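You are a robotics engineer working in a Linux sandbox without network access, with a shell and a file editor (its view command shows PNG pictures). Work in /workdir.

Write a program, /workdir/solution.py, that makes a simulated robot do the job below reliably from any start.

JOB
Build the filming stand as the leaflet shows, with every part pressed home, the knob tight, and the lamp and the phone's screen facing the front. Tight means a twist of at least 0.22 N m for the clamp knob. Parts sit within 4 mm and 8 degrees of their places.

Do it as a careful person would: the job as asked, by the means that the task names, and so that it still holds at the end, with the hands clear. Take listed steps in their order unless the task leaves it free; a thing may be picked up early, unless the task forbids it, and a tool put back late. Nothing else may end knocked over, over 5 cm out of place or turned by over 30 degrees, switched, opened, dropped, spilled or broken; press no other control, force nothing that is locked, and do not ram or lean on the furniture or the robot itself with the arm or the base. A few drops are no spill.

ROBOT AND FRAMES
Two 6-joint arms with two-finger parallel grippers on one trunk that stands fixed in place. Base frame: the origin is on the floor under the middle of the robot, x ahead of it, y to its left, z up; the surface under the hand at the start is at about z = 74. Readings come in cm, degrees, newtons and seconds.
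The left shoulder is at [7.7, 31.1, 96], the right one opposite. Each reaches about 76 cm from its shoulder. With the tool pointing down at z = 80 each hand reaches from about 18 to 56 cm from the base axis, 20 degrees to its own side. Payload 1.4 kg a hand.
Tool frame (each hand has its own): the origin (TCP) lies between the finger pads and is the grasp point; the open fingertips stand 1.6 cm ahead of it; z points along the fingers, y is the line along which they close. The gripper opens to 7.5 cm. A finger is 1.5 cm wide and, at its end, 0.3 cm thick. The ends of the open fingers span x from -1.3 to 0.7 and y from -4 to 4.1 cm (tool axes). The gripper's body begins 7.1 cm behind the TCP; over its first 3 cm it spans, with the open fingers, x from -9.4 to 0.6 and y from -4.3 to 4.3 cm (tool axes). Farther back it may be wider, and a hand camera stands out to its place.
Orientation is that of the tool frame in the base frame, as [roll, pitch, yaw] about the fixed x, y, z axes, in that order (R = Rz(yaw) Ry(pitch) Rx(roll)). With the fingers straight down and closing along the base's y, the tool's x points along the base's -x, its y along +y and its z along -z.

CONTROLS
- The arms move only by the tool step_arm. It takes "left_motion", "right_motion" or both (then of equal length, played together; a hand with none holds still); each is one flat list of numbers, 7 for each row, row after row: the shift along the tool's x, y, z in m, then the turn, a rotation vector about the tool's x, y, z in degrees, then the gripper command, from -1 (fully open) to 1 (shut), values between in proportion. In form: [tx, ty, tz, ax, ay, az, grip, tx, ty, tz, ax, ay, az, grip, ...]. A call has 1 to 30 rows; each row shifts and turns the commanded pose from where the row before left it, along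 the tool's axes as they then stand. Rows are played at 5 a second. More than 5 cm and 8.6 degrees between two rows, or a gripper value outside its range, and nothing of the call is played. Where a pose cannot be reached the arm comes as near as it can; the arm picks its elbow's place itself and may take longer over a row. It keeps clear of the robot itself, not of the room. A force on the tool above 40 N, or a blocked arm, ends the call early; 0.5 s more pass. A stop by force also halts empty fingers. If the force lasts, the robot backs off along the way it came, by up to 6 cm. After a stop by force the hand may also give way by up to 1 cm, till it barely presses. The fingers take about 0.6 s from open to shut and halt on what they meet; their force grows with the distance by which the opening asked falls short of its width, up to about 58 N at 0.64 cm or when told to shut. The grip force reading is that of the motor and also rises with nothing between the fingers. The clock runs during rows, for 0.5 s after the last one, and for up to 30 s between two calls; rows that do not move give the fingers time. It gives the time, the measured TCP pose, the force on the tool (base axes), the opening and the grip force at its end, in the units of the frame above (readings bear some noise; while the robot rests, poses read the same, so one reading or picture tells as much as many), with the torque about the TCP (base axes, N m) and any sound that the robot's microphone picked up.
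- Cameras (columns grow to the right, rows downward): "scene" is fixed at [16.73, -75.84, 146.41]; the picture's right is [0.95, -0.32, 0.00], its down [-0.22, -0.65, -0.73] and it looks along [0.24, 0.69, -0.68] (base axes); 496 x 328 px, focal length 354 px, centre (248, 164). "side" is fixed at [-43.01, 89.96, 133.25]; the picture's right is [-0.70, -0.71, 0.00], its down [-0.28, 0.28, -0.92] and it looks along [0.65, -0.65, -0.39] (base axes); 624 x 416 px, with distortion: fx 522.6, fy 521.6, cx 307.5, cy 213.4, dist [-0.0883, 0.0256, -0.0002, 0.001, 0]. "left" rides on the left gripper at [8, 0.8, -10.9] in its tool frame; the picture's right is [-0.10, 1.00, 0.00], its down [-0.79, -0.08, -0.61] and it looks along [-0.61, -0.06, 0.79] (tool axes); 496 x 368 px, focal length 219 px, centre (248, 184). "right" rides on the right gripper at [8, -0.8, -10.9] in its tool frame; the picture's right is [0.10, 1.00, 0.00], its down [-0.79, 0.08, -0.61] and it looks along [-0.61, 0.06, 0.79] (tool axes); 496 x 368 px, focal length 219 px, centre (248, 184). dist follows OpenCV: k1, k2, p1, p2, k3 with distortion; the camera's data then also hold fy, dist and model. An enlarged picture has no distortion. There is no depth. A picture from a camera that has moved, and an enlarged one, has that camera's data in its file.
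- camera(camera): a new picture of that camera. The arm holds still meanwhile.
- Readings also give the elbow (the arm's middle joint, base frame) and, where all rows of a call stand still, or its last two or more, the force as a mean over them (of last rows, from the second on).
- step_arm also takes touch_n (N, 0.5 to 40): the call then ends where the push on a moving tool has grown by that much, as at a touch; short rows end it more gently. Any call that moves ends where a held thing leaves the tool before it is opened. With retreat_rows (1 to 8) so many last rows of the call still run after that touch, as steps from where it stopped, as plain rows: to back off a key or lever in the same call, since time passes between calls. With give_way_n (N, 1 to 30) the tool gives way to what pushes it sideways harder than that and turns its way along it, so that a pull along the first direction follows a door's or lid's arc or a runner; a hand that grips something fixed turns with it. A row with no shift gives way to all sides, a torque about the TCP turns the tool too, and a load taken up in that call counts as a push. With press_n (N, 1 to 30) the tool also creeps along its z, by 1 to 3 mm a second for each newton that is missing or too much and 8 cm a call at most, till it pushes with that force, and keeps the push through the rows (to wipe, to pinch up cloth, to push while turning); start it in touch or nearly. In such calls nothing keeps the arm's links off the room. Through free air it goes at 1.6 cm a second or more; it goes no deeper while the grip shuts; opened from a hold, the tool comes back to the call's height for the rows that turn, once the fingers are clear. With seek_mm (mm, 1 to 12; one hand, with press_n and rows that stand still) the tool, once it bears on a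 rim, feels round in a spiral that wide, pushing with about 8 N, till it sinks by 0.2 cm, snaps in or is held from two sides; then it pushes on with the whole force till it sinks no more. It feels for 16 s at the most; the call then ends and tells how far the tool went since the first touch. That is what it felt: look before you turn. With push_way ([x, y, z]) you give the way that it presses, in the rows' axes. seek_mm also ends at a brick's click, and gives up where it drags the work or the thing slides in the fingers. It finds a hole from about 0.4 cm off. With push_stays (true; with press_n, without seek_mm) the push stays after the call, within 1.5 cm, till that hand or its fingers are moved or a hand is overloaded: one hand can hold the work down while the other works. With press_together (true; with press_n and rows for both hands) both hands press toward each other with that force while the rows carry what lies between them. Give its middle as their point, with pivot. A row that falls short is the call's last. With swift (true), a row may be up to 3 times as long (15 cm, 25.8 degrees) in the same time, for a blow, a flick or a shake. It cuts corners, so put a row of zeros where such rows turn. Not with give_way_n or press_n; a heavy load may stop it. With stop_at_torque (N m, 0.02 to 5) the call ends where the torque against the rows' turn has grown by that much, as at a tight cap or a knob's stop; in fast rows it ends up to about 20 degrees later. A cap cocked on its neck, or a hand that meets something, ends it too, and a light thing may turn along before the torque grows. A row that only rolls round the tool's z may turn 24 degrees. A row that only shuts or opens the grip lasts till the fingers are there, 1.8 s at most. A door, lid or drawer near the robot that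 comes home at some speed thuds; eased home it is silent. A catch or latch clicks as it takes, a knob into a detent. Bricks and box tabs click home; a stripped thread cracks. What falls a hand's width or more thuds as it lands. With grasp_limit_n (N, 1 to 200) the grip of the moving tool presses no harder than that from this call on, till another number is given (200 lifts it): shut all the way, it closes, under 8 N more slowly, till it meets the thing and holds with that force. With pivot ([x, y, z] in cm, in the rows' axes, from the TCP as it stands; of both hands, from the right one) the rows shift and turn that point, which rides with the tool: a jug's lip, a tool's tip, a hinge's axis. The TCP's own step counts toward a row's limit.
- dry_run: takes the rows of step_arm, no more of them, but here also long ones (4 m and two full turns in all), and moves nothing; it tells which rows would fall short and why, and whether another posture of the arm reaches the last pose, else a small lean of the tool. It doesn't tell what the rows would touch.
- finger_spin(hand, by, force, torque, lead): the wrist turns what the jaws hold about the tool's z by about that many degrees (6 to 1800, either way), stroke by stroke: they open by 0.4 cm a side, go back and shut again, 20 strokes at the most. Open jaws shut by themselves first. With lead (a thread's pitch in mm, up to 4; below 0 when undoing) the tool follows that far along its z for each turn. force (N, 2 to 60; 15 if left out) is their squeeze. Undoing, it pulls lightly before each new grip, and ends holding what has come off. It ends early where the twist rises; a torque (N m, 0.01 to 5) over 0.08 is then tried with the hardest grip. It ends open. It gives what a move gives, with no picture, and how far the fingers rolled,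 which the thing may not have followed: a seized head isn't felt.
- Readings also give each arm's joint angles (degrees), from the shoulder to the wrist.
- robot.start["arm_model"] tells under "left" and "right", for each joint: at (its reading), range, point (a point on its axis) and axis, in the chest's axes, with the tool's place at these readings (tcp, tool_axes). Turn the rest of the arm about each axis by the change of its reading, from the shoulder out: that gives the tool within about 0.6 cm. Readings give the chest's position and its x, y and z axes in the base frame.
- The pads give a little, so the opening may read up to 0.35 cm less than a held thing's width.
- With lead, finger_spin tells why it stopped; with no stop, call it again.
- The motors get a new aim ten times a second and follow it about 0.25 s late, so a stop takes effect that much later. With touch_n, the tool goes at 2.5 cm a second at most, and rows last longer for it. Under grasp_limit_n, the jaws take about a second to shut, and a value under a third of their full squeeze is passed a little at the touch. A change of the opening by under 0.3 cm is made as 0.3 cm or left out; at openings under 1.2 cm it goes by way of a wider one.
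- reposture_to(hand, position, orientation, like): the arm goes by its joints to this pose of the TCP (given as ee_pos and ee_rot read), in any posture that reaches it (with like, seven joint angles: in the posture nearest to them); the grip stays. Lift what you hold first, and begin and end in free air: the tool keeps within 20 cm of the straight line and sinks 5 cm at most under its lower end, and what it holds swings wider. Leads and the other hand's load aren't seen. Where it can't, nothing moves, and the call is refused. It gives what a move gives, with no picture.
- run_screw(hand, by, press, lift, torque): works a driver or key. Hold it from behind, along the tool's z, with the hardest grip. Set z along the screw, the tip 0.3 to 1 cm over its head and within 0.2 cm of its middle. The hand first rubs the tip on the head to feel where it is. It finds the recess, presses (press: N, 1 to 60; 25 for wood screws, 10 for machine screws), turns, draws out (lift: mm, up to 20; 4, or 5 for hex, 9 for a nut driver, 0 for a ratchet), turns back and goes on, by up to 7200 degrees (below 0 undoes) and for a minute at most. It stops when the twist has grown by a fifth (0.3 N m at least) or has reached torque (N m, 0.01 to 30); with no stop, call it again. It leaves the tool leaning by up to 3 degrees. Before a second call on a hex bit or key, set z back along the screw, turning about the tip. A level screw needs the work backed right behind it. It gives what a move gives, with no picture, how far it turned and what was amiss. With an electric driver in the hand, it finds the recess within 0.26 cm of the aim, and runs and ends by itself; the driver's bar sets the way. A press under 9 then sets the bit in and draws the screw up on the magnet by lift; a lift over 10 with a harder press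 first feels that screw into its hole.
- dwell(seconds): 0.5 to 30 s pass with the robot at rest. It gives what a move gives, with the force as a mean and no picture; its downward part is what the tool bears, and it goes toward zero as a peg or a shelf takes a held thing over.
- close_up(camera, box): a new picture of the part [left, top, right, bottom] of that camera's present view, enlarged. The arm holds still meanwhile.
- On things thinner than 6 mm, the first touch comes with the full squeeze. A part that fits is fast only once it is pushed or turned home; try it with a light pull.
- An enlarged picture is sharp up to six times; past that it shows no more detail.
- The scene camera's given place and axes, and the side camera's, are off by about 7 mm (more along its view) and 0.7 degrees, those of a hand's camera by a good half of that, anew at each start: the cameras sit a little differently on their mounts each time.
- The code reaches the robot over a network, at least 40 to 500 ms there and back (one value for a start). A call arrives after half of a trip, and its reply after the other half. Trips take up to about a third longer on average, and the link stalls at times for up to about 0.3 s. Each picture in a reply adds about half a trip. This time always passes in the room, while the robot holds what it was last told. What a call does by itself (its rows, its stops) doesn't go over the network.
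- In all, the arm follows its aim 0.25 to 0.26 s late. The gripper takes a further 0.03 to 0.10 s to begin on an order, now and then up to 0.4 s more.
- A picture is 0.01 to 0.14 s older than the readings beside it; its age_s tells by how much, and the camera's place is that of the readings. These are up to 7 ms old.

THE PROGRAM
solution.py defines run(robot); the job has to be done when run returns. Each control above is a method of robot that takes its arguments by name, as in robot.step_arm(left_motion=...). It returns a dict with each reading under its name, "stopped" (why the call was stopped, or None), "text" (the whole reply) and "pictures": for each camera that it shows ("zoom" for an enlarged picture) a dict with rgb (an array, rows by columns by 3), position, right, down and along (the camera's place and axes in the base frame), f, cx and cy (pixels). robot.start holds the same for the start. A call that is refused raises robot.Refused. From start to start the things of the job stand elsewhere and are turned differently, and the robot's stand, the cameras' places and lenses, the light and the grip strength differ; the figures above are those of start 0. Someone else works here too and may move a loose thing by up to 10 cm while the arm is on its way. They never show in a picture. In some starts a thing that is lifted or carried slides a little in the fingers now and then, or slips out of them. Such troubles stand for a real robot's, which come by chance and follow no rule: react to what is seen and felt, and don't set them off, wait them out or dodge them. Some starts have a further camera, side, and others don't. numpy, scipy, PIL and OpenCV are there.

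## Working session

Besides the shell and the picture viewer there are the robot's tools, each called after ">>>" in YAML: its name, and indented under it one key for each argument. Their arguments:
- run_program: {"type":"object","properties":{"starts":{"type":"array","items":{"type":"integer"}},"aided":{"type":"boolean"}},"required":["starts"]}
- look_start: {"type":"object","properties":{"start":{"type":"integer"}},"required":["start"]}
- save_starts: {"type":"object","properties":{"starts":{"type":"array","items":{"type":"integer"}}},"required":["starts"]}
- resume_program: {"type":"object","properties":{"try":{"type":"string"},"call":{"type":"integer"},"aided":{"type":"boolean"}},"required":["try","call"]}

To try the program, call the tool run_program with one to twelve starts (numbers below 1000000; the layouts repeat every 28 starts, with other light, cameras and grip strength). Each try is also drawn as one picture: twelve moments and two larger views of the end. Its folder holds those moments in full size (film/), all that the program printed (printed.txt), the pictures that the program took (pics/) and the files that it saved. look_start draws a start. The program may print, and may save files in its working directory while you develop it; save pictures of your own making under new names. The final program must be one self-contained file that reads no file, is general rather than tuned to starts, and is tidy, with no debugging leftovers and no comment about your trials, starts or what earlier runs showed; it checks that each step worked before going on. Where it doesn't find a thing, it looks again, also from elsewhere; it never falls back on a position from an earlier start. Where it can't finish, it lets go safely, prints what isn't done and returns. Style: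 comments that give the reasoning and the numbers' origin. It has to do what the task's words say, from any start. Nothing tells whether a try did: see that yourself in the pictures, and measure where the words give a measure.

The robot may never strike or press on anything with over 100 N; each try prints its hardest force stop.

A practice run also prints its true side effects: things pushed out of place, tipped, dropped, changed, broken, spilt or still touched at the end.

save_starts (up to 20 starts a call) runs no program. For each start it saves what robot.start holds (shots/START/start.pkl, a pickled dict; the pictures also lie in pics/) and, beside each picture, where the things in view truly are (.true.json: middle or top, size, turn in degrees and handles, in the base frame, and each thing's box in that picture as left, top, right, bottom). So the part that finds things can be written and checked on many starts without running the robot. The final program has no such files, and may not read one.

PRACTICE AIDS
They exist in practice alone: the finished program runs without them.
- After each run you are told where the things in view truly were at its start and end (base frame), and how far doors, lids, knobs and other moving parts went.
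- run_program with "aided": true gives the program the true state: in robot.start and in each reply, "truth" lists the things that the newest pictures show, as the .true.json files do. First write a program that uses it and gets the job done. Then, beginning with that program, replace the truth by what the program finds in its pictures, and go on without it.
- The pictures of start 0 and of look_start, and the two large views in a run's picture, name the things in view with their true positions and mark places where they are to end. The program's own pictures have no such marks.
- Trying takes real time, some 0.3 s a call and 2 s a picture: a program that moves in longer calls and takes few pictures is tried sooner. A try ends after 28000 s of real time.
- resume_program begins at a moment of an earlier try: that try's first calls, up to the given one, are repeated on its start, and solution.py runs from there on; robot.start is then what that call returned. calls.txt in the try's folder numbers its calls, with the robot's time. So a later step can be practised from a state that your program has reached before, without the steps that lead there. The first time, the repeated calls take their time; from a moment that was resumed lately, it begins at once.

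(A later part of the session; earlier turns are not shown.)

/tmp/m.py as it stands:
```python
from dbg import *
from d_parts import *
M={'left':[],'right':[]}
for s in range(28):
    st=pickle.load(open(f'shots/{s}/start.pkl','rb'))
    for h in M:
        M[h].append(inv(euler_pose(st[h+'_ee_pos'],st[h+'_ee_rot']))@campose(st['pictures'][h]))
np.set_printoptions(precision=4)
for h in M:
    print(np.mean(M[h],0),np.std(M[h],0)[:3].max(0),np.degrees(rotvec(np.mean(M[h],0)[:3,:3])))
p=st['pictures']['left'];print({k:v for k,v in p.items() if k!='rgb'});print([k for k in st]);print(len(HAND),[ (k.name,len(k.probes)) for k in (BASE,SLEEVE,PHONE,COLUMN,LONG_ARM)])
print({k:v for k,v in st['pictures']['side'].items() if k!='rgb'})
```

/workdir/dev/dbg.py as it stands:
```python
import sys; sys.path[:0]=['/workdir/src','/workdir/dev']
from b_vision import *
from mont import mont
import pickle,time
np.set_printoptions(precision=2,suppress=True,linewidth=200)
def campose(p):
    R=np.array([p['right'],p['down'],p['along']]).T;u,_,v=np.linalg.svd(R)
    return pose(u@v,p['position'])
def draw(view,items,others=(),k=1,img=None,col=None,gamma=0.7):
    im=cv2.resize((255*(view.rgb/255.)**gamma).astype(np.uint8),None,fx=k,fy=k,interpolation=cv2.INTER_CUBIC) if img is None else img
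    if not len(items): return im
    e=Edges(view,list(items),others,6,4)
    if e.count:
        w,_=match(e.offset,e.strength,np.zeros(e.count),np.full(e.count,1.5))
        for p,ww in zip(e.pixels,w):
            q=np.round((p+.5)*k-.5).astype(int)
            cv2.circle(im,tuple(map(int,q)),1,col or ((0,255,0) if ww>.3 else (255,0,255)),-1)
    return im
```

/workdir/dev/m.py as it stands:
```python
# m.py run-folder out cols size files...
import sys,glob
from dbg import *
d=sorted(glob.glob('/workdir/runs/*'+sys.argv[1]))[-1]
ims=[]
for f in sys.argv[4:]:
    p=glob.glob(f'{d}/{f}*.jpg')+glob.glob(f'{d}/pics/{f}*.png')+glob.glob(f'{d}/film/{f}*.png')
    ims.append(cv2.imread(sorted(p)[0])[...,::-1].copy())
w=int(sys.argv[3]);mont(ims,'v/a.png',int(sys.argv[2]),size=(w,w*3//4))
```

>>> run_program:
  starts: [200,201,202,203,204,205,206,207,208,209]

```text
start 200: the program ran to its end; ended at 2239 s after 1251 calls; force stops 0; side effects: none; picture: runs/057_start200/film.png
truly, at the start (base frame, cm): stand base middle [46.5, 10.4, 76.3], turned 5.0 degrees; spacer sleeve middle [36.9, 25.5, 75.5], turned 119.0 degrees; short stand arm middle [45.6, 35.9, 75.6], turned -103.0 degrees; spacer sleeve middle [47.3, 24.0, 75.5], turned -116.0 degrees; long stand arm middle [63.6, 39.7, 75.6], turned -56.0 degrees; spacer sleeve middle [64.0, 20.6, 75.5], turned 169.0 degrees; medium stand arm middle [53.2, 36.6, 75.6], turned -174.0 degrees; phone middle [59.4, -9.5, 78.6], turned 180.0 degrees; shutter remote middle [41.0, -33.9, 75.4], turned -40.0 degrees; square column middle [57.9, -18.2, 82.4], turned -3.0 degrees; clamp knob middle [42.4, -10.4, 75.6], turned 0.0 degrees; microphone middle [65.2, -19.1, 75.7], turned 160.0 degrees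; foam windscreen middle [35.9, -25.4, 76.1], turned -141.0 degrees; video lamp middle [66.4, -39.9, 75.1], turned 2.0 degrees; phone cradle middle [59.4, -13.3, 77.1], turned 0.0 degrees; work board middle [53.5, 6.5, 74.3], turned -90.0 degrees
truly, at the end (base frame, cm): stand base middle [42.2, 17.7, 76.3], turned -92.0 degrees; spacer sleeve middle [44.7, 17.6, 86.9], turned 178.0 degrees; short stand arm middle [44.7, 21.1, 81.2], turned -91.0 degrees; spacer sleeve middle [44.6, 17.6, 83.1], turned -2.0 degrees; long stand arm middle [44.5, 12.1, 85.0], turned -91.0 degrees; spacer sleeve middle [44.7, 17.6, 79.3], turned 178.0 degrees; medium stand arm middle [40.9, 17.8, 88.8], turned -92.0 degrees; phone middle [36.7, 17.9, 93.8], turned -92.0 degrees; shutter remote middle [38.7, 11.0, 76.7], turned -92.0 degrees; square column middle [44.7, 17.6, 83.6], turned -1.0 degrees; clamp knob middle [44.7, 17.6, 90.8], turned 23.0 degrees; microphone middle [44.8, 25.1, 83.9], turned -1.0 degrees; foam windscreen middle [44.8, 25.1, 86.1], turned 119.0 degrees; video lamp middle [44.3, 6.1, 88.0], turned -91.0 degrees; phone cradle middle [36.7, 18.0, 90.1], turned 87.0 degrees
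Trying again: the short arm is not where it was.
The stand is built and checked.

start 201: the program ran to its end; ended at 2233 s after 1156 calls; force stops 0; side effects: none; picture: runs/057_start201/film.png
truly, at the start (base frame, cm): stand base middle [59.0, 1.7, 76.3], turned 95.0 degrees; spacer sleeve middle [31.7, 23.8, 75.5], turned 140.0 degrees; short stand arm middle [30.9, 13.9, 75.6], turned 101.0 degrees; spacer sleeve middle [43.8, 34.7, 75.5], turned -55.0 degrees; long stand arm middle [42.2, 4.0, 75.6], turned -88.0 degrees; spacer sleeve middle [30.7, 33.7, 75.5], turned -143.0 degrees; medium stand arm middle [49.8, 25.5, 75.6], turned -61.0 degrees; phone middle [52.0, -15.0, 78.6], turned 180.0 degrees; shutter remote middle [36.6, -9.5, 75.4], turned -121.0 degrees; square column middle [39.5, -42.8, 75.6], turned 93.0 degrees; clamp knob middle [35.0, -16.0, 75.6], turned 0.0 degrees; microphone middle [31.0, -35.6, 75.7], turned -102.0 degrees; foam windscreen middle [37.7, -31.1, 76.1], turned 163.0 degrees; video lamp middle [51.0, -35.0, 78.7], turned -90.0 degrees; phone cradle middle [58.4, -42.6, 75.0], turned 178.0 degrees; work board middle [46.0, 1.0, 74.3], turned -90.0 degrees
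truly, at the end (base frame, cm): stand base middle [32.7, 11.5, 76.3], turned -89.0 degrees; spacer sleeve middle [35.2, 11.6, 86.9], turned 2.0 degrees; short stand arm middle [35.1, 15.0, 81.2], turned -88.0 degrees; spacer sleeve middle [35.2, 11.5, 83.1], turned 1.0 degrees; long stand arm middle [35.4, 6.0, 85.0], turned -88.0 degrees; spacer sleeve middle [35.2, 11.5, 79.3], turned -178.0 degrees; medium stand arm middle [31.5, 11.5, 88.8], turned -89.0 degrees; phone middle [27.2, 11.4, 93.8], turned -87.0 degrees; shutter remote middle [29.5, 4.6, 76.7], turned -89.0 degrees; square column middle [35.2, 11.5, 83.6], turned -88.0 degrees; clamp knob middle [35.2, 11.5, 90.8], turned 67.0 degrees; microphone middle [35.0, 19.0, 83.9], turned -88.0 degrees; foam windscreen middle [35.0, 19.0, 86.1], turned -30.0 degrees; video lamp middle [35.5, 0.0, 88.0], turned -88.0 degrees; phone cradle middle [27.2, 11.4, 90.1], turned 93.0 degrees
The stand is built and checked.

start 202: the program ran to its end; ended at 1795 s after 989 calls; force stops 0; side effects: none; picture: runs/057_start202/film.png
truly, at the start (base frame, cm): stand base middle [57.1, 3.6, 76.3], turned -13.0 degrees; spacer sleeve middle [52.2, 21.5, 75.5], turned 87.0 degrees; short stand arm middle [62.6, 22.3, 75.6], turned 5.0 degrees; spacer sleeve middle [34.6, 42.6, 75.5], turned -110.0 degrees; long stand arm middle [49.7, 37.0, 75.6], turned -36.0 degrees; spacer sleeve middle [50.8, 47.7, 75.5], turned 152.0 degrees; medium stand arm middle [38.2, 3.5, 75.6], turned -164.0 degrees; phone middle [56.6, -8.7, 78.6], turned -179.0 degrees; shutter remote middle [34.7, -37.0, 74.8], turned -105.0 degrees; square column middle [44.4, -16.7, 75.9], turned 2.0 degrees; clamp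 knob middle [43.1, -9.7, 75.6], turned -164.0 degrees; microphone middle [38.3, -21.9, 75.7], turned -58.0 degrees; foam windscreen middle [36.1, -26.3, 76.1], turned 78.0 degrees; video lamp middle [60.3, -34.8, 75.6], turned -21.0 degrees; phone cradle middle [56.6, -12.5, 77.1], turned 1.0 degrees; work board middle [50.4, 7.3, 74.3], turned -89.0 degrees
truly, at the end (base frame, cm): stand base middle [38.5, 13.3, 76.3], turned -87.0 degrees; spacer sleeve middle [40.9, 13.4, 79.3], turned 93.0 degrees; short stand arm middle [40.8, 16.9, 81.2], turned -87.0 degrees; spacer sleeve middle [41.0, 13.4, 83.1], turned -87.0 degrees; long stand arm middle [41.2, 7.9, 85.0], turned -87.0 degrees; spacer sleeve middle [41.0, 13.5, 86.9], turned -177.0 degrees; medium stand arm middle [37.2, 13.3, 88.8], turned -88.0 degrees; phone middle [33.0, 13.1, 93.8], turned -87.0 degrees; shutter remote middle [35.4, 6.3, 76.7], turned 93.0 degrees; square column middle [41.0, 13.5, 83.6], turned -177.0 degrees; clamp knob middle [41.0, 13.5, 90.8], turned 16.0 degrees; microphone middle [40.6, 20.9, 83.9], turned 93.0 degrees; foam windscreen middle [40.6, 20.9, 86.1], turned -159.0 degrees; video lamp middle [41.6, 1.9, 87.9], turned -87.0 degrees; phone cradle middle [33.0, 13.1, 90.1], turned 93.0 degrees
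The stand is built and checked.

start 203: the program ran to its end; ended at 1920 s after 1060 calls; force stops 0; side effects: none; picture: runs/057_start203/film.png
truly, at the start (base frame, cm): stand base middle [35.5, 3.3, 76.3], turned -88.0 degrees; spacer sleeve middle [31.8, 41.6, 75.5], turned 15.0 degrees; short stand arm middle [54.9, 30.7, 75.4], turned 179.0 degrees; spacer sleeve middle [22.4, 3.0, 75.5], turned 106.0 degrees; long stand arm middle [42.9, 26.0, 75.6], turned -119.0 degrees; spacer sleeve middle [20.2, 40.6, 75.5], turned 51.0 degrees; medium stand arm middle [23.7, 12.1, 75.6], turned 14.0 degrees; phone middle [42.0, -12.5, 78.6], turned -178.0 degrees; shutter remote middle [20.1, -30.5, 75.4], turned -45.0 degrees; square column middle [50.2, -3.6, 75.9], turned -73.0 degrees; clamp knob middle [28.9, -13.2, 75.6], turned -134.0 degrees; microphone middle [50.1, -36.4, 75.7], turned 175.0 degrees; foam windscreen middle [32.8, -47.6, 75.5], turned 96.0 degrees; video lamp middle [43.9, -40.4, 75.4], turned 179.0 degrees; phone cradle middle [19.7, -8.8, 75.5], turned 79.0 degrees; phone block middle [42.1, -14.5, 75.7], turned -88.0 degrees
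truly, at the end (base frame, cm): stand base middle [35.2, 12.0, 76.3], turned -88.0 degrees; spacer sleeve middle [37.8, 12.1, 83.1], turned -88.0 degrees; short stand arm middle [37.6, 15.5, 81.2], turned -88.0 degrees; spacer sleeve middle [37.7, 12.1, 79.3], turned -88.0 degrees; long stand arm middle [38.0, 6.6, 85.0], turned -88.0 degrees; spacer sleeve middle [37.7, 12.1, 86.9], turned 2.0 degrees; medium stand arm middle [34.0, 12.0, 88.8], turned -88.0 degrees; phone middle [29.7, 11.8, 93.8], turned -87.0 degrees; shutter remote middle [32.2, 5.0, 76.7], turned -88.0 degrees; square column middle [37.7, 12.1, 83.6], turned -87.0 degrees; clamp knob middle [37.7, 12.1, 90.8], turned -112.0 degrees; microphone middle [37.4, 19.5, 83.9], turned -87.0 degrees; foam windscreen middle [37.4, 19.5, 86.1], turned 4.0 degrees; video lamp middle [38.2, 0.6, 88.0], turned -87.0 degrees; phone cradle middle [29.8, 11.9, 90.1], turned 93.0 degrees
Trying again: the hand was stopped short of the shutter remote.
Trying again: the right arm was stopped on its way.
Trying again: the hand was stopped short of the shutter remote.
Trying again: the right arm was stopped on its way.
Trying again: the hand was stopped short of the shutter remote.
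Trying again: no free way for the left arm.
The stand is built and checked.

start 204: the program ran to its end; ended at 1726 s after 1011 calls; force stops 0; side effects: none; picture: runs/057_start204/film.png
truly, at the start (base frame, cm): stand base middle [44.6, 5.6, 76.3], turned -91.0 degrees; spacer sleeve middle [40.6, 39.4, 75.5], turned -56.0 degrees; short stand arm middle [61.5, 29.2, 75.6], turned 88.0 degrees; spacer sleeve middle [31.3, 4.0, 75.5], turned -174.0 degrees; long stand arm middle [54.1, 38.6, 75.6], turned 96.0 degrees; spacer sleeve middle [35.2, 25.6, 75.5], turned 66.0 degrees; medium stand arm middle [56.0, 9.4, 75.6], turned -7.0 degrees; phone middle [50.4, -10.5, 78.6], turned 179.0 degrees; shutter remote middle [34.1, -33.2, 75.4], turned -113.0 degrees; square column middle [26.8, -29.9, 75.9], turned 99.0 degrees; clamp knob middle [31.5, -7.6, 75.6], turned 118.0 degrees; microphone middle [63.4, -2.7, 75.2], turned 42.0 degrees; foam windscreen middle [66.0, -24.7, 75.5], turned 75.0 degrees; video lamp middle [49.2, -30.5, 78.7], turned -91.0 degrees; phone cradle middle [50.4, -14.3, 77.1], turned -1.0 degrees; phone block middle [50.4, -12.5, 75.7], turned -91.0 degrees
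truly, at the end (base frame, cm): stand base middle [37.1, 12.4, 76.3], turned -85.0 degrees; spacer sleeve middle [39.6, 12.6, 86.9], turned -85.0 degrees; short stand arm middle [39.3, 16.1, 81.2], turned -86.0 degrees; spacer sleeve middle [39.6, 12.6, 83.1], turned 94.0 degrees; long stand arm middle [39.9, 7.1, 85.0], turned -85.0 degrees; spacer sleeve middle [39.5, 12.6, 79.3], turned 95.0 degrees; medium stand arm middle [35.8, 12.4, 88.8], turned -86.0 degrees; phone middle [31.6, 12.0, 93.8], turned -86.0 degrees; shutter remote middle [34.2, 5.3, 76.7], turned -85.0 degrees; square column middle [39.5, 12.6, 83.6], turned -85.0 degrees; clamp knob middle [39.5, 12.6, 90.8], turned 25.0 degrees; microphone middle [38.9, 20.1, 83.9], turned -176.0 degrees; foam windscreen middle [38.9, 20.1, 86.1], turned -123.0 degrees; video lamp middle [40.4, 1.1, 88.0], turned -85.0 degrees; phone cradle middle [31.6, 12.1, 90.1], turned 94.0 degrees
Leaving out a view: no free way for the left arm.
Leaving out a view: no free way for the left arm.
The stand is built and checked.

start 205: the program ran to its end; ended at 1980 s after 1083 calls; force stops 0; side effects: none; picture: runs/057_start205/film.png
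truly, at the start (base frame, cm): stand base middle [47.2, 1.1, 76.3], turned 21.0 degrees; spacer sleeve middle [36.0, 42.6, 75.5], turned 150.0 degrees; short stand arm middle [63.8, 8.6, 75.6], turned 84.0 degrees; spacer sleeve middle [37.5, 32.3, 75.5], turned 175.0 degrees; long stand arm middle [45.6, 22.4, 75.6], turned 145.0 degrees; spacer sleeve middle [66.5, 34.3, 75.5], turned -83.0 degrees; medium stand arm middle [49.6, 35.3, 75.6], turned 172.0 degrees; phone middle [56.8, -15.0, 78.6], turned 179.0 degrees; shutter remote middle [37.9, -27.1, 75.4], turned -18.0 degrees; square column middle [51.4, -42.4, 75.6], turned -33.0 degrees; clamp knob middle [39.8, -15.8, 75.6], turned -1.0 degrees; microphone middle [64.0, -1.1, 75.7], turned 139.0 degrees; foam windscreen middle [47.8, -45.0, 75.5], turned -40.0 degrees; video lamp middle [55.6, -35.0, 78.7], turned -91.0 degrees; phone cradle middle [69.0, -18.0, 75.3], turned 92.0 degrees; phone block middle [56.8, -17.0, 75.7], turned -91.0 degrees
truly, at the end (base frame, cm): stand base middle [39.6, 10.4, 76.3], turned -77.0 degrees; spacer sleeve middle [42.1, 11.0, 83.1], turned -77.0 degrees; short stand arm middle [41.2, 14.4, 81.2], turned -76.0 degrees; spacer sleeve middle [42.0, 11.0, 79.3], turned -166.0 degrees; long stand arm middle [43.3, 5.6, 85.0], turned -77.0 degrees; spacer sleeve middle [42.1, 11.0, 86.9], turned -167.0 degrees; medium stand arm middle [38.4, 10.2, 88.8], turned -78.0 degrees; phone middle [34.2, 9.2, 93.8], turned -77.0 degrees; shutter remote middle [37.9, 3.0, 76.7], turned -77.0 degrees; square column middle [42.0, 11.0, 83.6], turned 103.0 degrees; clamp knob middle [42.0, 11.0, 90.8], turned -38.0 degrees; microphone middle [40.3, 18.3, 83.9], turned 105.0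 degrees; foam windscreen middle [40.3, 18.3, 86.1], turned 74.0 degrees; video lamp middle [44.7, -0.2, 88.0], turned -77.0 degrees; phone cradle middle [34.2, 9.3, 90.1], turned 103.0 degrees
Trying again: the shutter remote is not where it was.
Trying again: the fingers did not close on the clamp knob as planned.
Trying again: the windscreen does not sit in the hand as it should.
Trying again: the stand is not where it was.
Trying again: no free way for the left arm.
The stand is built and checked.

start 206: the program ran to its end; ended at 1944 s after 1098 calls; force stops 0; side effects: none; picture: runs/057_start206/film.png
truly, at the start (base frame, cm): stand base middle [46.0, 1.0, 76.3], turned -90.0 degrees; spacer sleeve middle [52.0, 25.3, 75.5], turned -140.0 degrees; short stand arm middle [61.3, 9.4, 75.6], turned -80.0 degrees; spacer sleeve middle [48.6, 19.1, 75.5], turned 23.0 degrees; long stand arm middle [47.1, 38.8, 75.6], turned 43.0 degrees; spacer sleeve middle [29.3, 33.6, 75.5], turned 82.0 degrees; medium stand arm middle [30.8, 10.0, 75.6], turned -157.0 degrees; phone middle [52.0, -15.0, 78.6], turned 180.0 degrees; shutter remote middle [33.9, -35.1, 75.4], turned -66.0 degrees; square column middle [64.8, -14.9, 75.6], turned -85.0 degrees; clamp knob middle [34.3, -14.8, 75.6], turned -72.0 degrees; microphone middle [27.9, -11.3, 75.4], turned 149.0 degrees; foam windscreen middle [36.8, -46.1, 75.5], turned -108.0 degrees; video lamp middle [51.0, -35.0, 78.7], turned -90.0 degrees; phone cradle middle [55.4, -41.8, 75.1], turned -2.0 degrees; phone block middle [52.0, -17.0, 75.7], turned -90.0 degrees
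truly, at the end (base frame, cm): stand base middle [35.9, 11.6, 76.3], turned -88.0 degrees; spacer sleeve middle [38.4, 11.7, 83.1], turned -179.0 degrees; short stand arm middle [38.3, 15.2, 81.2], turned -89.0 degrees; spacer sleeve middle [38.4, 11.7, 79.3], turned -179.0 degrees; long stand arm middle [38.5, 6.2, 85.0], turned -88.0 degrees; spacer sleeve middle [38.4, 11.7, 86.9], turned 2.0 degrees; medium stand arm middle [34.6, 11.7, 88.8], turned -89.0 degrees; phone middle [30.4, 11.6, 93.8], turned -87.0 degrees; shutter remote middle [32.7, 4.6, 76.7], turned -88.0 degrees; square column middle [38.4, 11.7, 83.6], turned -88.0 degrees; clamp knob middle [38.4, 11.7, 90.8], turned -40.0 degrees; microphone middle [38.2, 19.2, 83.9], turned -88.0 degrees; foam windscreen middle [38.2, 19.2, 86.1], turned 87.0 degrees; video lamp middle [38.7, 0.2, 88.0], turned -88.0 degrees; phone cradle middle [30.4, 11.6, 90.1], turned 93.0 degrees
Trying again: the shutter remote is not where it was.
The stand is built and checked.

start 207: the program ran to its end; ended at 434 s after 186 calls; force stops 0; side effects: rig long arm on the floor; picture: runs/057_start207/film.png
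truly, at the start (base frame, cm): stand base middle [36.0, -9.0, 76.3], turned -90.0 degrees; spacer sleeve middle [52.4, -4.8, 75.5], turned 88.0 degrees; short stand arm middle [38.2, 17.7, 75.6], turned 128.0 degrees; spacer sleeve middle [41.2, 5.8, 75.5], turned 140.0 degrees; long stand arm middle [24.5, 17.0, 75.6], turned -1.0 degrees; spacer sleeve middle [52.7, 20.3, 75.5], turned -28.0 degrees; medium stand arm middle [20.6, -1.4, 75.6], turned 174.0 degrees; phone middle [42.0, -25.0, 78.6], turned 180.0 degrees; shutter remote middle [28.4, -26.3, 75.4], turned 15.0 degrees; square column middle [55.0, -42.5, 75.6], turned -123.0 degrees; clamp knob middle [22.9, -27.7, 75.6], turned 165.0 degrees; microphone middle [30.9, -50.8, 75.7], turned 8.0 degrees; foam windscreen middle [22.2, -17.6, 76.1], turned -63.0 degrees; video lamp middle [39.7, -51.4, 75.6], turned -19.0 degrees; phone cradle middle [54.7, -26.5, 75.2], turned -85.0 degrees; phone block middle [42.0, -27.0, 75.7], turned -90.0 degrees
truly, at the end (base frame, cm): stand base middle [36.1, 9.0, 76.3], turned -88.0 degrees; spacer sleeve middle [52.4, -4.8, 75.5], turned 88.0 degrees; short stand arm middle [44.8, 30.7, 75.6], turned -176.0 degrees; spacer sleeve middle [22.9, 10.1, 75.5], turned 85.0 degrees; long stand arm middle [4.2, -53.0, 1.5], turned -80.0 degrees; spacer sleeve middle [52.7, 20.3, 75.5], turned -28.0 degrees; medium stand arm middle [20.6, -1.3, 75.6], turned 174.0 degrees; phone middle [42.0, -24.9, 78.6], turned 180.0 degrees; shutter remote middle [28.4, -26.2, 75.4], turned 15.0 degrees; square column middle [55.0, -42.4, 75.6], turned -124.0 degrees; clamp knob middle [22.9, -27.6, 75.6], turned 165.0 degrees; microphone middle [30.9, -50.8, 75.7], turned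 8.0 degrees; foam windscreen middle [22.2, -17.5, 76.1], turned -63.0 degrees; video lamp middle [39.7, -51.4, 75.6], turned -19.0 degrees; phone cradle middle [54.7, -26.4, 75.2], turned -85.0 degrees
Trying again: the long arm slipped out of the hand.
Trying again: the long arm does not sit in the hand as it should.
Trying again: 'NoneType' object has no attribute 'kind'.
Trying again: 'NoneType' object has no attribute 'kind'.
Trying again: 'NoneType' object has no attribute 'kind'.
Trying again: 'NoneType' object has no attribute 'kind'.
Trying again: 'NoneType' object has no attribute 'kind'.
Trying again: 'NoneType' object has no attribute 'kind'.
Trying again: 'NoneType' object has no attribute 'kind'.
Giving up: nine tries have failed. Not done: shutter remote, column, sleeve, short arm, sleeve, long arm, sleeve, medium arm, clamp knob, cradle, lamp, microphone, phone, windscreen

start 208: the program ran to its end; ended at 1998 s after 1112 calls; force stops 0; side effects: none; picture: runs/057_start208/film.png
truly, at the start (base frame, cm): stand base middle [52.1, 2.2, 76.3], turned -87.0 degrees; spacer sleeve middle [32.8, 18.2, 75.5], turned -154.0 degrees; short stand arm middle [55.4, 25.4, 75.6], turned 114.0 degrees; spacer sleeve middle [42.2, 43.1, 75.5], turned 119.0 degrees; long stand arm middle [46.9, 31.4, 75.6], turned -87.0 degrees; spacer sleeve middle [25.8, 24.6, 75.5], turned -62.0 degrees; medium stand arm middle [27.2, -2.9, 75.6], turned 23.0 degrees; phone middle [48.4, -12.1, 78.6], turned -177.0 degrees; shutter remote middle [32.4, -35.9, 75.4], turned 6.0 degrees; square column middle [31.4, -23.1, 75.9], turned 8.0 degrees; clamp knob middle [31.4, -13.9, 75.6], turned 3.0 degrees; microphone middle [34.9, -42.1,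 75.1], turned 101.0 degrees; foam windscreen middle [27.5, -31.5, 76.1], turned 10.0 degrees; video lamp middle [48.3, -32.1, 78.7], turned -87.0 degrees; phone cradle middle [48.5, -15.9, 77.1], turned 3.0 degrees; work board middle [41.6, 3.6, 74.3], turned -87.0 degrees
truly, at the end (base frame, cm): stand base middle [38.4, 11.8, 76.3], turned -89.0 degrees; spacer sleeve middle [40.9, 11.8, 79.3], turned -89.0 degrees; short stand arm middle [40.8, 15.3, 81.2], turned -89.0 degrees; spacer sleeve middle [40.9, 11.9, 86.9], turned 91.0 degrees; long stand arm middle [41.0, 6.3, 85.0], turned -89.0 degrees; spacer sleeve middle [40.9, 11.8, 83.1], turned 1.0 degrees; medium stand arm middle [37.2, 11.8, 88.8], turned -90.0 degrees; phone middle [34.7, -3.9, 79.5], turned -82.0 degrees; shutter remote middle [35.1, 5.0, 76.7], turned 92.0 degrees; square column middle [40.9, 11.8, 83.6], turned 91.0 degrees; clamp knob middle [40.9, 11.8, 90.8], turned -15.0 degrees; microphone middle [40.8, 19.3, 83.9], turned -89.0 degrees; foam windscreen middle [27.5, -31.6, 76.1], turned -64.0 degrees; video lamp middle [41.1, 0.3, 88.0], turned -89.0 degrees; phone cradle middle [32.9, 11.8, 90.1], turned 90.0 degrees
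Trying again: the phone does not lie in its slot.
Trying again: the phone does not lie in its slot.
Trying again: the phone does not lie in its slot.
Trying again: the phone does not lie in its slot.
Trying again: the phone does not lie in its slot.
Trying again: the phone hangs on the end of its slot.
Trying again: the fingers did not close on the phone as planned.
Trying again: the phone hangs on the end of its slot.
Trying again: the phone hangs on the end of its slot.
Giving up: nine tries have failed. Not done: phone, windscreen

start 209: the program ran to its end; ended at 3856 s after 1804 calls; force stops 0; side effects: none; picture: runs/057_start209/film.png
truly, at the start (base frame, cm): stand base middle [40.8, -1.8, 76.3], turned -89.0 degrees; spacer sleeve middle [59.4, 16.9, 75.2], turned 91.0 degrees; short stand arm middle [52.7, 10.9, 75.6], turned -93.0 degrees; spacer sleeve middle [58.9, 11.5, 75.3], turned 22.0 degrees; long stand arm middle [36.8, 39.0, 75.6], turned -83.0 degrees; spacer sleeve middle [28.9, 36.6, 75.5], turned -149.0 degrees; medium stand arm middle [47.9, 28.6, 75.6], turned -32.0 degrees; phone middle [46.9, -17.7, 78.6], turned -179.0 degrees; shutter remote middle [26.7, -35.5, 75.4], turned 128.0 degrees; square column middle [53.8, -8.4, 75.9], turned 52.0 degrees; clamp knob middle [33.6, -18.4, 75.6], turned -76.0 degrees; microphone middle [52.3, -2.5, 75.7], turned -176.0 degrees; foam windscreen middle [35.8, -45.4, 75.7], turned -131.0 degrees; video lamp middle [51.0, -44.0, 75.6], turned -86.0 degrees; phone cradle middle [27.8, -5.6, 75.5], turned -59.0 degrees; phone block middle [46.9, -19.7, 75.7], turned -89.0 degrees
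truly, at the end (base frame, cm): stand base middle [37.5, 12.4, 76.3], turned -88.0 degrees; spacer sleeve middle [40.0, 12.5, 83.1], turned 91.0 degrees; short stand arm middle [40.0, 16.0, 81.2], turned -89.0 degrees; spacer sleeve middle [40.0, 12.5, 79.3], turned -90.0 degrees; long stand arm middle [40.2, 7.0, 84.9], turned -88.0 degrees; spacer sleeve middle [40.0, 12.5, 87.0], turned 91.0 degrees; medium stand arm middle [36.3, 12.4, 88.7], turned -89.0 degrees; phone middle [31.5, 12.2, 93.4], turned -89.0 degrees; shutter remote middle [34.3, 5.5, 76.7], turned 91.0 degrees; square column middle [40.0, 12.5, 83.6], turned -179.0 degrees; clamp knob middle [40.0, 12.5, 91.1], turned 176.0 degrees; microphone middle [39.9, 19.9, 83.9], turned -89.0 degrees; foam windscreen middle [39.9, 19.9, 86.1], turned -140.0 degrees; video lamp middle [40.3, 0.9, 87.8], turned -88.0 degrees; phone cradle middle [31.9, 12.3, 89.8], turned -89.0 degrees
Trying again: no shutter remote is to be seen.
Trying again: the shutter remote is not where it was.
Trying again: the hand was stopped short of the cradle.
Trying again: the lamp is nowhere to be seen.
Trying again: the lamp is nowhere to be seen.
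Trying again: the lamp is nowhere to be seen.
Trying again: the lamp is nowhere to be seen.
Trying again: the lamp is nowhere to be seen.
Trying again: the lamp is not where it was.
Trying again: the lamp is nowhere to be seen.
The stand is built and checked.
```

```bash
cd /workdir; ./l3 057_
```

```text
057_start200: |base@45 L PUT L PUT L L L L L L L L |remote@258 R t1 |column@301 R t1 h1.53 L nosnap h1.43 L nosnap L |sleeve@404 L t1 |shor@441 L <<446 the short arm is not where it was.>> |shor@449 L t1 |sleeve@492 L t1 |long@528 L t1 |sleeve@573 L t1 |medi@603 L t1 |knob@632 L t2 h0.82 |cradle@824 R t1 nosnap h0.30 L |lamp@895 R PUT R L t2 |microp@978 R PUT R L t1 |phone@1061 R t1 |windsc@1109 R PUT R PUT R PUT R L t1 |over@1234 WRONG []  <<1248 The stand is built and checked.>> t=2222
057_start201: |base@66 L PUT L PUT R L L L PUT |remote@199 R t1 |column@233 R L t3 |sleeve@311 L t3 |shor@359 L t1 |sleeve@396 L t5 |long@467 L t1 |sleeve@514 L t1 |medi@544 L t1 |knob@574 L t2 h0.84 |cradle@756 R L t1 |lamp@830 R t7 |microp@925 R L t1 |phone@982 R t1 |windsc@1033 R PUT R L t3 |over@1140 WRONG []  <<1153 The stand is built and checked.>> t=2216
057_start202: |base@54 R PUT L L L L |remote@156 R t1 |column@189 R L t1 |sleeve@243 L t1 |shor@278 L t1 |sleeve@314 L t1 |long@348 L t1 |sleeve@385 L t1 |medi@425 R L t1 |knob@473 L t3 |cradle@654 R t1 h0.23 |lamp@706 R PUT R L t2 |microp@790 R L t1 |phone@853 R t1 |windsc@901 R L t1 |over@972 WRONG []  <<986 The stand is built and checked.>> t=1778
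057_start203: |base@83 L PUT L L PUT |remote@145 R <<154 the hand was stopped short of the shutter remote.>> |remote@158 R <<160 the right arm was stopped on its way.>> |afresh@164 R <<169 the hand was stopped short of the shutter remote.>> |remote@173 R <<175 the right arm was stopped on its way.>> |afresh@179 R <<184 the hand was stopped short of the shutter remote.>> |remote@188 R PUT R t1 |column@231 R L t1 |sleeve@295 L t1 |shor@330 L t1 |sleeve@365 L t3 |long@412 L t1 |sleeve@444 L t1 |medi@482 L t1 |knob@517 L t1 h0.72 |cradle@687 R L t1 |lamp@747 R L <<762 no free way for the left arm.>> |lamp@763 L t1 |microp@819 R PUT R L t1 |phone@900 R t1 |windsc@950 R PUT R L t2 |over@1043 WRONG []  <<1057 The stand is built and checked.>> t=1904
057_start204: |base@63 L PUT L |remote@107 R t1 |column@137 R L t2 |sleeve@204 L t1 |shor@245 L t1 |sleeve@294 L t1 |long@329 L t2 |sleeve@378 L t1 |medi@411 L t1 |knob@444 L t2 h0.66 |cradle@602 R t1 |lamp@649 R t4 <<699 Leaving out a view: no free way for the left arm.>> t6 <<731 Leaving out a view: no free way for the left arm.>> t3 |microp@765 L PUT R PUT R L t1 |phone@856 R t1 |windsc@905 R L t2 |over@994 WRONG []  <<1008 The stand is built and checked.>> t=1710
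057_start205: |base@61 L L PUT L |remote@131 R <<139 the shutter remote is not where it was.>> |remote@140 R t1 |column@173 R L t2 |sleeve@248 L t1 |shor@282 L PUT L t1 |sleeve@340 L t1 |long@375 L t1 |sleeve@409 L t1 |medi@444 L t1 |knob@491 L <<513 the fingers did not close on the clamp knob as planned.>> |knob@516 L t1 h0.72 |cradle@675 R PUT R L t1 |lamp@769 R t3 |microp@832 L t6 L |phone@921 R t1 |windsc@971 R L <<1017 the windscreen does not sit in the hand as it should.>> |windsc@1020 <<1023 the stand is not where it was.>> |afresh@1024 <<1027 no free way for the left arm.>> |windsc@1028 t1 |over@1067 WRONG []  <<1081 The stand is built and checked.>> t=1969
057_start206: |base@61 L PUT L |remote@102 R <<108 the shutter remote is not where it was.>> |remote@109 SEEK R t1 |column@153 R PUT R L t1 |sleeve@242 L t1 |shor@287 L t1 |sleeve@348 L t1 |long@386 L t1 |sleeve@425 L t1 |medi@458 L t1 |knob@485 L t1 h0.85 |cradle@663 R L t1 |lamp@732 R t16 |microp@868 R PUT R L t1 |phone@950 SEEK R t1 |windsc@1011 R L t1 |over@1082 WRONG []  <<1095 The stand is built and checked.>> t=1927
057_start207: |base@66 L PUT L <<102 the long arm slipped out of the hand.>> |base@106 R <<126 the long arm does not sit in the hand as it should.>> |base@129 L PUT R <<177 'NoneType' object has no attribute 'kind'.>> TRACEBACK |base@178 <<178 'NoneType' object has no attribute 'kind'.>> TRACEBACK |base@179 <<179 'NoneType' object has no attribute 'kind'.>> TRACEBACK |base@180 <<180 'NoneType' object has no attribute 'kind'.>> TRACEBACK |base@181 <<181 'NoneType' object has no attribute 'kind'.>> TRACEBACK |base@182 <<182 'NoneType' object has no attribute 'kind'.>> TRACEBACK |base@183 <<183 'NoneType' object has no attribute 'kind'.>> TRACEBACK <<183 Giving up: nine tries have failed. Not done: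 shutter remote, column, sleeve, short arm, sleeve, long arm, sleeve, medium arm, clamp knob, cradle, lamp, microphone, phone, windscreen>> t=424
057_start208: |base@59 L PUT L |remote@112 R t1 |column@141 R L t1 |sleeve@197 L t1 |shor@232 L t1 |sleeve@267 L t1 h1.29 L |long@319 L t1 |sleeve@368 L t2 |medi@421 R t1 |knob@470 L t1 |cradle@635 R t1 h0.21 |lamp@682 R t1 |microp@729 R L t1 |phone@786 R t6 <<879 the phone does not lie in its slot.>> |phone@881 t2 <<915 the phone does not lie in its slot.>> |afresh@919 t1 <<955 the phone does not lie in its slot.>> |phone@957 t1 <<992 the phone does not lie in its slot.>> |afresh@994 t1 <<1025 the phone does not lie in its slot.>> |phone@1027 t1 h1.34 <<1078 the phone hangs on the end of its slot.>> |afresh@1083 L <<1093 the fingers did not close on the phone as planned.>> |phone@1096 h1.20 <<1102 the phone hangs on the end of its slot.>> |phone@1103 h1.48 <<1109 the phone hangs on the end of its slot.>> <<1109 Giving up: nine tries have failed. Not done: phone, windscreen>> t=1986
057_start209: |base@148 L |remote@172 SEEK <<238 no shutter remote is to be seen.>> |remote@239 SEEK R <<275 the shutter remote is not where it was.>> |afresh@276 R t1 |column@314 R L t2 |sleeve@398 L t2 |shor@443 L t1 |sleeve@486 L t1 |long@520 L t1 |sleeve@554 L t2 |medi@590 L t1 |knob@621 L t5 |cradle@780 R <<790 the hand was stopped short of the cradle.>> |cradle@794 L R t1 |lamp@859 SEEK <<940 the lamp is nowhere to be seen.>> |lamp@941 SEEK <<1029 the lamp is nowhere to be seen.>> |afresh@1030 SEEK <<1125 the lamp is nowhere to be seen.>> |lamp@1126 SEEK <<1213 the lamp is nowhere to be seen.>> |afresh@1214 SEEK <<1288 the lamp is nowhere to be seen.>> |lamp@1289 SEEK L <<1370 the lamp is not where it was.>> |afresh@1373 SEEK <<1457 the lamp is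 nowhere to be seen.>> |lamp@1458 SEEK R L t1 |microp@1540 R PUT R L t1 |phone@1632 R t1 |windsc@1694 R PUT R L t1 |over@1787 WRONG []  <<1801 The stand is built and checked.>> t=3829
```

```bash
cd /workdir && ./l2 209 "STEP clamp" "^    \|cands\|CHECK\|settle\|base sup\|sleeve sup\|arm sup\|column sup\|remote sup" 220 | awk '/STEP cradle/{exit} {print}' | cut -c1-210; ./l2 206 "STEP clamp" "^    \|cands\|CHECK\|settle\|base sup\|sleeve sup\|arm sup\|column sup\|remote sup" 220 | awk '/STEP cradle/{exit} {print}' | tail -12
```

```text
runs/057_start209
[621 t=1179 cpu=182] STEP clamp knob 
 o178 [624] clamp knob sup .08 n 78 d [.26 -.14 .04 -.11 -.25 .43] 
 adopt clamp knob .39 clear [33.7 -18.4 75.8] tilt 1 1 views
 o179 [625] phone block sup .73 n 162 d [.29 -.65 .19 -.04 -.33 .01] 
 o179 [625] phone sup .51 n 88 d [-.55 .2 .55 .46 1.12 .55] 
[625 t=1191 cpu=184] GRASP clamp knob left cost 2.5 slant 15 at [33.7 -18.4 75.8] grip [-.05 -.17 1.88]
 o180 [629] clamp knob sup .86 n 171 d [-1.03 .17 -.01 -.28 -.31 -3.19] 
 width 3.44 want 3.6 off [.02 .06 .06 .11 -.73 .03]
 o181 [640] clamp knob sup .80 n 161 d [-.04 -. -.04 .09 .18 -.11] 
 in hand [-.1 . .07 .05 -.91 .12]
 direct 1.1
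 o182 [643] clamp knob sup .85 n 161 d [-. . -. -.03 -.01 .08] 
[643 t=1235 cpu=185] FIT left cost 1.1 slant 16 short .0
 o183 [644] clamp knob sup .67 n 54 d [. .01 .05 .05 . -.2] 
 o184 [648] clamp knob sup .82 n 163 d [. . -.02 .05 .01 -.06] 
 o185 [653] clamp knob sup .00 n 0 d [. . . . . .] 
 o186 [654] clamp knob sup .27 n 70 d [-. .27 .03 -.21 -.57 -.] 
 o187 [655] clamp knob sup .81 n 163 d [. . -.02 .04 -.01 -.03] 
 tap[659] aim [-.01 .] hover [-.12 -.09] land [-.31 -.16] h -.14 rot [-.3 .6 -.]
 tap[662] aim [.06 .02] hover [.06 .04] land [-.18 -.08] h -.14 rot [-.6 .9 .4]
 tap[664] aim [.13 .03] hover [.14 .06] land [.05 .1] h -.13 rot [-.3 .6 .3]
 tap[668] aim [.09 -.07] hover [.08 -.02] land [. .15] h -.17 rot [-.2 .6 .6]
 o188 [671] clamp knob sup .83 n 162 d [. . -.02 .03 -.02 -.05] 
 o189 [674] clamp knob sup .75 n 74 d [.07 .03 -.13 1.02 1.08 1.13] 
 o190 [678] clamp knob sup .00 n 0 d [. . . . . .] 
 o191 [679] clamp knob sup .19 n 68 d [-.09 -.26 .25 -.29 -.3 -.08] 
 o192 [680] clamp knob sup .84 n 158 d [-.07 -. .11 -.48 -.54 .12] 
 tap[683] aim [.05 -.04] hover [.05 -.01] land [-.1 .04] h -.91 rot [.1 .8 .1]
 [688 t=1286 cpu=193] sink off [-.13 .05 .35 .1 .64 .73] h .35
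 o194 [692] clamp knob sup .83 n 168 d [.03 -.09 .81 .15 .32 .89] 
 [692 t=1288 cpu=194] left high .18 
 o195 [696] clamp knob sup .66 n 202 d [-.06 -.09 .54 -.1 -.39 -.15] 
 o196 [708] clamp knob sup .72 n 202 d [-.05 -.13 .34 -.07 -.1 -.73] 
 o197 [719] clamp knob sup .73 n 202 d [-.03 -.11 .08 -. .05 -.4] 
 o198 [728] clamp knob sup .76 n 202 d [-.02 -.08 . -.02 .05 -.22] 
 o199 [738] clamp knob sup .75 n 202 d [-.01 -.04 -.03 .05 -.03 -.16] 
 o200 [747] clamp knob sup .72 n 202 d [-. -.04 -.05 -.1 -.05 -.35] 
 [753 t=1451.8] step_arm {'stop_at_torque': .42} stopped: stopped in row 8 (left hand): the torque grew by the amount asked; the commanded pose is now the measured one {'stopped in row 8 (left hand)': 'the torq
 o201 [757] clamp knob sup .73 n 202 d [-.01 -.05 .05 -.04 .01 -.27] 
 o202 [767] clamp knob sup .75 n 202 d [-. -.02 -.05 -.04 .1 -.25] 
 [774 t=1492.1] step_arm {'stop_at_torque': .42} stopped: stopped in row 6 (left hand): the torque grew by the amount asked; the commanded pose is now the measured one {'stopped in row 6 (left hand)': 'the torq
 o203 [778] clamp knob sup .74 n 202 d [. -.01 -. -.02 -.09 -.17] 
 o162 [551] clamp knob sup .77 n 202 d [-. -.06 -.01 -.04 -.02 -.18] 
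 o163 [560] clamp knob sup .75 n 202 d [-. -.04 -.02 -.04 -.14 -.22] 
 o164 [570] clamp knob sup .73 n 202 d [-. -.03 -.05 -.07 .02 -.45] 
 o165 [584] clamp knob sup .75 n 202 d [. -.02 -.07 -.06 .05 -.37] 
 o166 [598] clamp knob sup .76 n 202 d [.01 .01 -.1 -.03 .1 -.16] 
 o167 [612] clamp knob sup .76 n 202 d [. .02 -.1 . -.1 -.14] 
 o168 [626] clamp knob sup .73 n 202 d [.01 .01 -.1 -.06 -.06 -.31] 
 o169 [640] clamp knob sup .72 n 202 d [-.01 -. -.08 .02 -.03 -.45] 
 [649 t=1211.2] step_arm {'stop_at_torque': .42} stopped: stopped in row 20 (left hand): the torque grew by the amount asked; the commanded pose is now the measured one {'stopped in row 20 (left hand)': 'the torque grew 
 o170 [653] clamp knob sup .78 n 199 d [. .01 -.04 .06 -.04 .] 
 [657 t=1222.3] step_arm {'stop_at_torque': .42} stopped: stopped in row 4 (left hand): the torque grew by the amount asked; the commanded pose is now the measured one {'stopped in row 4 (left hand)': 'the torque grew by
 o171 [661] clamp knob sup .77 n 199 d [.01 .01 -.01 .05 .01 -.04] 
```

```bash
cd /workdir && ./l2 207 "STEP base" "^    \|cands\|CHECK\|settle" 200 | head -60; grep -A14 -m1 Traceback runs/057_start207/log.txt
```

```text
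runs/057_start207
[66 t=190 cpu=67] STEP base
 o30 [68] base sup .74 n 468 d [-.02 .13 .13 .22 .18 .19] 
 adopt base .38 clear [35.8 -8.9 76.3] tilt 0 1 views
 o31 [69] phone block sup .00 n 0 d [.03 -.06 -.03 -.06 .01 .07] 
 o31 [69] phone sup .00 n 0 d [. . . . . .] 
 o32 [73] short arm sup .59 n 272 d [.01 .02 -.08 .12 . -.04] 
 adopt short arm .23 clear [37.9 17.9 75.6] tilt 1 1 views
 o33 [75] short arm sup .74 n 260 d [.11 .15 .02 .05 -.63 -.1] 
 adopt short arm .31 clear [37.9 17.9 75.6] tilt 1 2 views
[75 t=228 cpu=70] GRASP short arm left cost .9 slant 1 at [37.9 17.9 75.6] grip [-. . 1.95]
 o34 [77] short arm sup .79 n 329 d [.16 -.1 -.02 -.79 -.29 .21] 
 width 3.36 want 3.4 off [-.06 .01 -.05 .02 .12 -.18]
 o35 [84] short arm sup .81 n 279 d [.01 -.1 -.06 -.65 -. .78] 
 in hand [-.12 -.04 -.01 .38 -.6 -.72]
[84 t=240 cpu=71] PUT [41.61 30.65 74.61]
 o36 [86] short arm sup .83 n 275 d [-.06 . -.02 .18 2.36 -.14] 
 o37 [93] short arm sup .79 n 349 d [-.11 .01 .08 .19 -.4 .02] 
 o38 [95] long arm sup .63 n 369 d [-.09 -.05 . -.65 .06 .03] 
 adopt long arm .28 clear [24.1 17. 75.7] tilt 2 1 views
[95 t=256 cpu=72] GRASP long arm left cost 1.2 slant 2 at [24.1 17. 75.7] grip [-. . 1.95]
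 o39 [97] long arm sup .84 n 81 d [.19 .58 -.02 .86 -.3 -2.83] 
 width 3.36 want 3.4 off [-.1 .01 .02 -.03 .06 -.11]
 [102 t=267.5] step_arm {} stopped: stopped in row 7 (left hand): the held thing left the tool; the commanded pose is now the measured one {'stopped in row 7 (left hand)': 'the held thing left the too
[102 t=268 cpu=72] SAYS Trying again: the long arm slipped out of the hand.
[106 t=273 cpu=72] STEP base
 o40 [108] long arm sup .67 n 215 d [-.22 .24 -.01 -2.41 -1.25 -2.87] 
 adopt long arm .28 [24. 17.3 75.7] tilt 179 1 views
 o41 [110] long arm sup .64 n 235 d [.06 -.05 -.09 .67 -.16 .12] 
 o40 [110] long arm sup .67 n 215 d [-. -.07 -.01 -1.08 -.35 .09] 
 adopt long arm .33 [24. 17.3 75.7] tilt 2 2 views
 o42 [112] long arm sup .78 n 284 d [.18 .01 -.09 .4 -.34 -.18] 
 o40 [112] long arm sup .67 n 215 d [-. -.05 -.01 -.91 -.25 .18] 
 o41 [112] long arm sup .70 n 241 d [-.01 .08 .02 .48 .09 -.33] 
 adopt long arm .42 clear [24. 17.3 75.7] tilt 1 3 views
[112 t=287 cpu=76] GRASP long arm right cost 1.0 slant 1 at [24. 17.3 75.7] grip [-. . 1.95]
 o43 [117] long arm sup .83 n 89 d [-.01 -.08 .03 .38 -.15 -.22] 
 width 3.36 want 3.4 off [.06 .02 -.03 .24 .25 -.09]
 o44 [125] long arm sup .00 n 0 d [. . . . . .] 
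 o45 [126] long arm sup .00 n 0 d [. . . . . .] 
[126 t=313 cpu=76] SAYS Trying again: the long arm does not sit in the hand as it should.
 o46 [129] long arm sup .84 n 221 d [.01 .03 .21 .79 .08 .14] 
[129 t=319 cpu=76] STEP base
 o47 [131] sleeve sup .83 n 114 d [-.01 .24 .18 -.28 .4 .23] 
 adopt sleeve .44 clear [40.9 5.9 75.6] tilt 1 1 views
[131 t=326 cpu=77] GRASP sleeve left cost 1.0 slant 1 at [40.9 5.9 75.6] grip [-. . 1.9]
 o48 [135] sleeve sup .88 n 310 d [-.07 .01 -.09 .84 -.71 -.18] 
 width 3.12 want 3.2 off [-. .07 -. .65 -.54 .23]
 o49 [144] sleeve sup .85 n 305 d [.12 .1 -.04 .43 -.18 -.36] 
 in hand [-.06 -.02 .02 -.13 .39 .34]
[144 t=353 cpu=80] PUT [22.8 9.89 74.59]
 o50 [146] sleeve sup .79 n 305 d [. -. . -.14 .02 -.12] 
 o51 [151] sleeve sup .75 n 347 d [-.11 .08 -.01 .08 -.24 .28] 
[151 t=364 cpu=80] GRASP base right cost .9 slant 10 at [35.8 -8.9 76.3] grip [-. 2.38 3.09]
 [153 t=378.1] step_arm {} stopped: None {'heard': 'thud'}
 o52 [154] base sup .81 n 379 d [.04 -.16 . -.03 .21 -.21] 
 width 3.8 want 3.8 off [-.1 -.02 -.02 -.06 .18 -.49]
 [171 t=410 cpu=80] dragged off [-.06 .73 . . -. 1.88]
 o57 [177] base sup .74 n 494 d [.07 -.66 .2 .19 .09 -.4] 
 adopt base .39 clear [35.7 9. 76.4] tilt 0 1 views
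Traceback (most recent call last):
  File "/workdir/src/k_job.py", line 508, in attempt
    return step(tries in (2, 4, 6))
  File "/workdir/src/k_job.py", line 545, in <lambda>
    self.attempt(lambda afresh: self.move_base())
                                ~~~~~~~~~~~~~~^^
  File "/workdir/dev/aid.py", line 10, in g
    r=f(self,*a,**k)
  File "/workdir/src/k_job.py", line 231, in move_base
    self.put_aside(thing)
    ~~~~~~~~~~~~~~^^^^^^^
  File "/workdir/src/k_job.py", line 193, in put_aside
    spot = self.planner.putting(thing.parent)
  File "/workdir/src/h_plan.py", line 359, in putting
    bench, kind, obstacles = self.bench, arm.load.kind, self.bench.obstacles()
```

```bash
cd /workdir && awk '/STEP clamp/{f=1} /STEP cradle/{f=0} f' runs/057_start209/log.txt | grep -i "heard\|stopped\|settle" | cut -c1-330 | tail -14; sed -n 745,760p runs/057_start209/calls.txt; for d in runs/057_start20[0-689] runs/055_start1*; do echo -n "$d "; awk '/STEP clamp/{f=1} /STEP cradle/{f=0} f' $d/log.txt | awk '/left high/{g=1; printf "h%s ", $6} g&&/clamp knob sup/{printf "."} g&&/stop_at_torque/{match($0,/row [0-9]+/); printf "(%s)", substr($0,RSTART+4,RLENGTH-4)} END{print ""}'; done; ./py dev/m.py 057_start209 3 400 o194 o195 o198 o201 o203 o179
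```

```text
  settle 2 calls: [ 0.06 -0.17  0.33  0.28 -0.58 -0.31] -> [ 0.01 -0.04  0.03  0.73 -0.35 -0.57]
  settle 1 calls: [-0.17 -0.07  0.09  0.05 -0.16 -0.43] -> [ 0.03 -0.05  0.04  0.21 -0.49 -0.07]
  settle 3 calls: [-0.11 -0.07 -0.27 -0.74 -1.42 -1.17] -> [ 0.01 -0.02 -0.07 -0.21 -0.39 -0.32]
  settle 2 calls: [ 0.07 -0.05 -0.21  0.08 -0.   -0.6 ] -> [ 0.   -0.03  0.09  0.1   0.12 -0.09]
  settle 4 calls: [-0.06 -0.06 -0.42 -0.16  0.13 -0.03] -> [ 0.01 -0.02  0.12 -0.04 -0.28 -0.15]
  settle 3 calls: [ 0.1  -0.07  0.18 -0.25 -0.48 -0.31] -> [-0.01 -0.02  0.01 -0.09 -0.18 -0.79]
  settle 1 calls: [ 0.05  0.06  0.18 -0.18 -0.28 -0.28] -> [-0.02 -0.05  0.18 -0.56 -0.06 -0.27]
  settle 2 calls: [ 0.14  0.13  0.2  -0.39 -0.51  0.05] -> [-0.01  0.01  0.13 -0.81 -0.11 -0.97]
  settle 1 calls: [ 0.1   0.11  0.   -0.53 -0.2   0.24] -> [-0.    0.04  0.08 -0.83 -0.11 -0.82]
  settle 3 calls: [ 0.18  0.14  0.22 -0.42 -0.3   0.05] -> [ 0.    0.02  0.08 -0.89  0.25 -1.12]
  [753 t=1451.8] step_arm {'stop_at_torque': 0.42} stopped: stopped in row 8 (left hand): the torque grew by the amount asked; the commanded pose is now the measured one {'stopped in row 8 (left hand)': 'the torque grew by the amount asked; the commanded pose is now the measured one'}
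  settle 2 calls: [ 0.05 -0.16  0.26 -0.47 -0.48 -0.28] -> [ 0.01  0.02  0.02  0.2  -0.43 -1.44]
  settle 4 calls: [ 0.14  0.02  0.16 -0.35 -0.24  0.07] -> [-0.01 -0.02 -0.01 -0.57  0.4  -0.89]
  [774 t=1492.1] step_arm {'stop_at_torque': 0.42} stopped: stopped in row 6 (left hand): the torque grew by the amount asked; the commanded pose is now the measured one {'stopped in row 6 (left hand)': 'the torque grew by the amount asked; the commanded pose is now the measured one'}
745 1441.1 s step_arm
746 1443.2 s step_arm
747 1443.2 s close_up
748 1445.0 s step_arm
749 1445.9 s step_arm
750 1446.9 s step_arm
751 1447.8 s step_arm
752 1449.1 s step_arm
753 1451.8 s step_arm
754 1452.5 s reposture_to
755 1453.5 s step_arm
756 1455.8 s step_arm
757 1455.9 s close_up
758 1457.7 s step_arm
759 1458.6 s step_arm
760 1459.6 s step_arm
runs/057_start200 h0.82 ...........(8).
runs/057_start201 h0.84 ..........(4).
runs/057_start202 h0.00 ...........(11).(4).
runs/057_start203 h0.72 .(5).(11).........(26).(4).
runs/057_start204 h0.66 ..........(19).(4).
runs/057_start205 h0.72 ..........(15).(8).
runs/057_start206 h0.85 ..........(20).(4).
runs/057_start208 h0.20 ..........(9).(4).
runs/057_start209 h0.18 ......(8)..(6).
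runs/055_start116 h0.00 ..........(9).(4).
runs/055_start121 h0.21 ............(4).
runs/055_start122 h0.83 ..........(22).(4).
runs/055_start123 
runs/055_start129 h0.88 ..........(19).(4).
runs/055_start134 h0.77 ..........(9).
runs/055_start135 h0.87 ..........(26).(4).
runs/055_start139 
```

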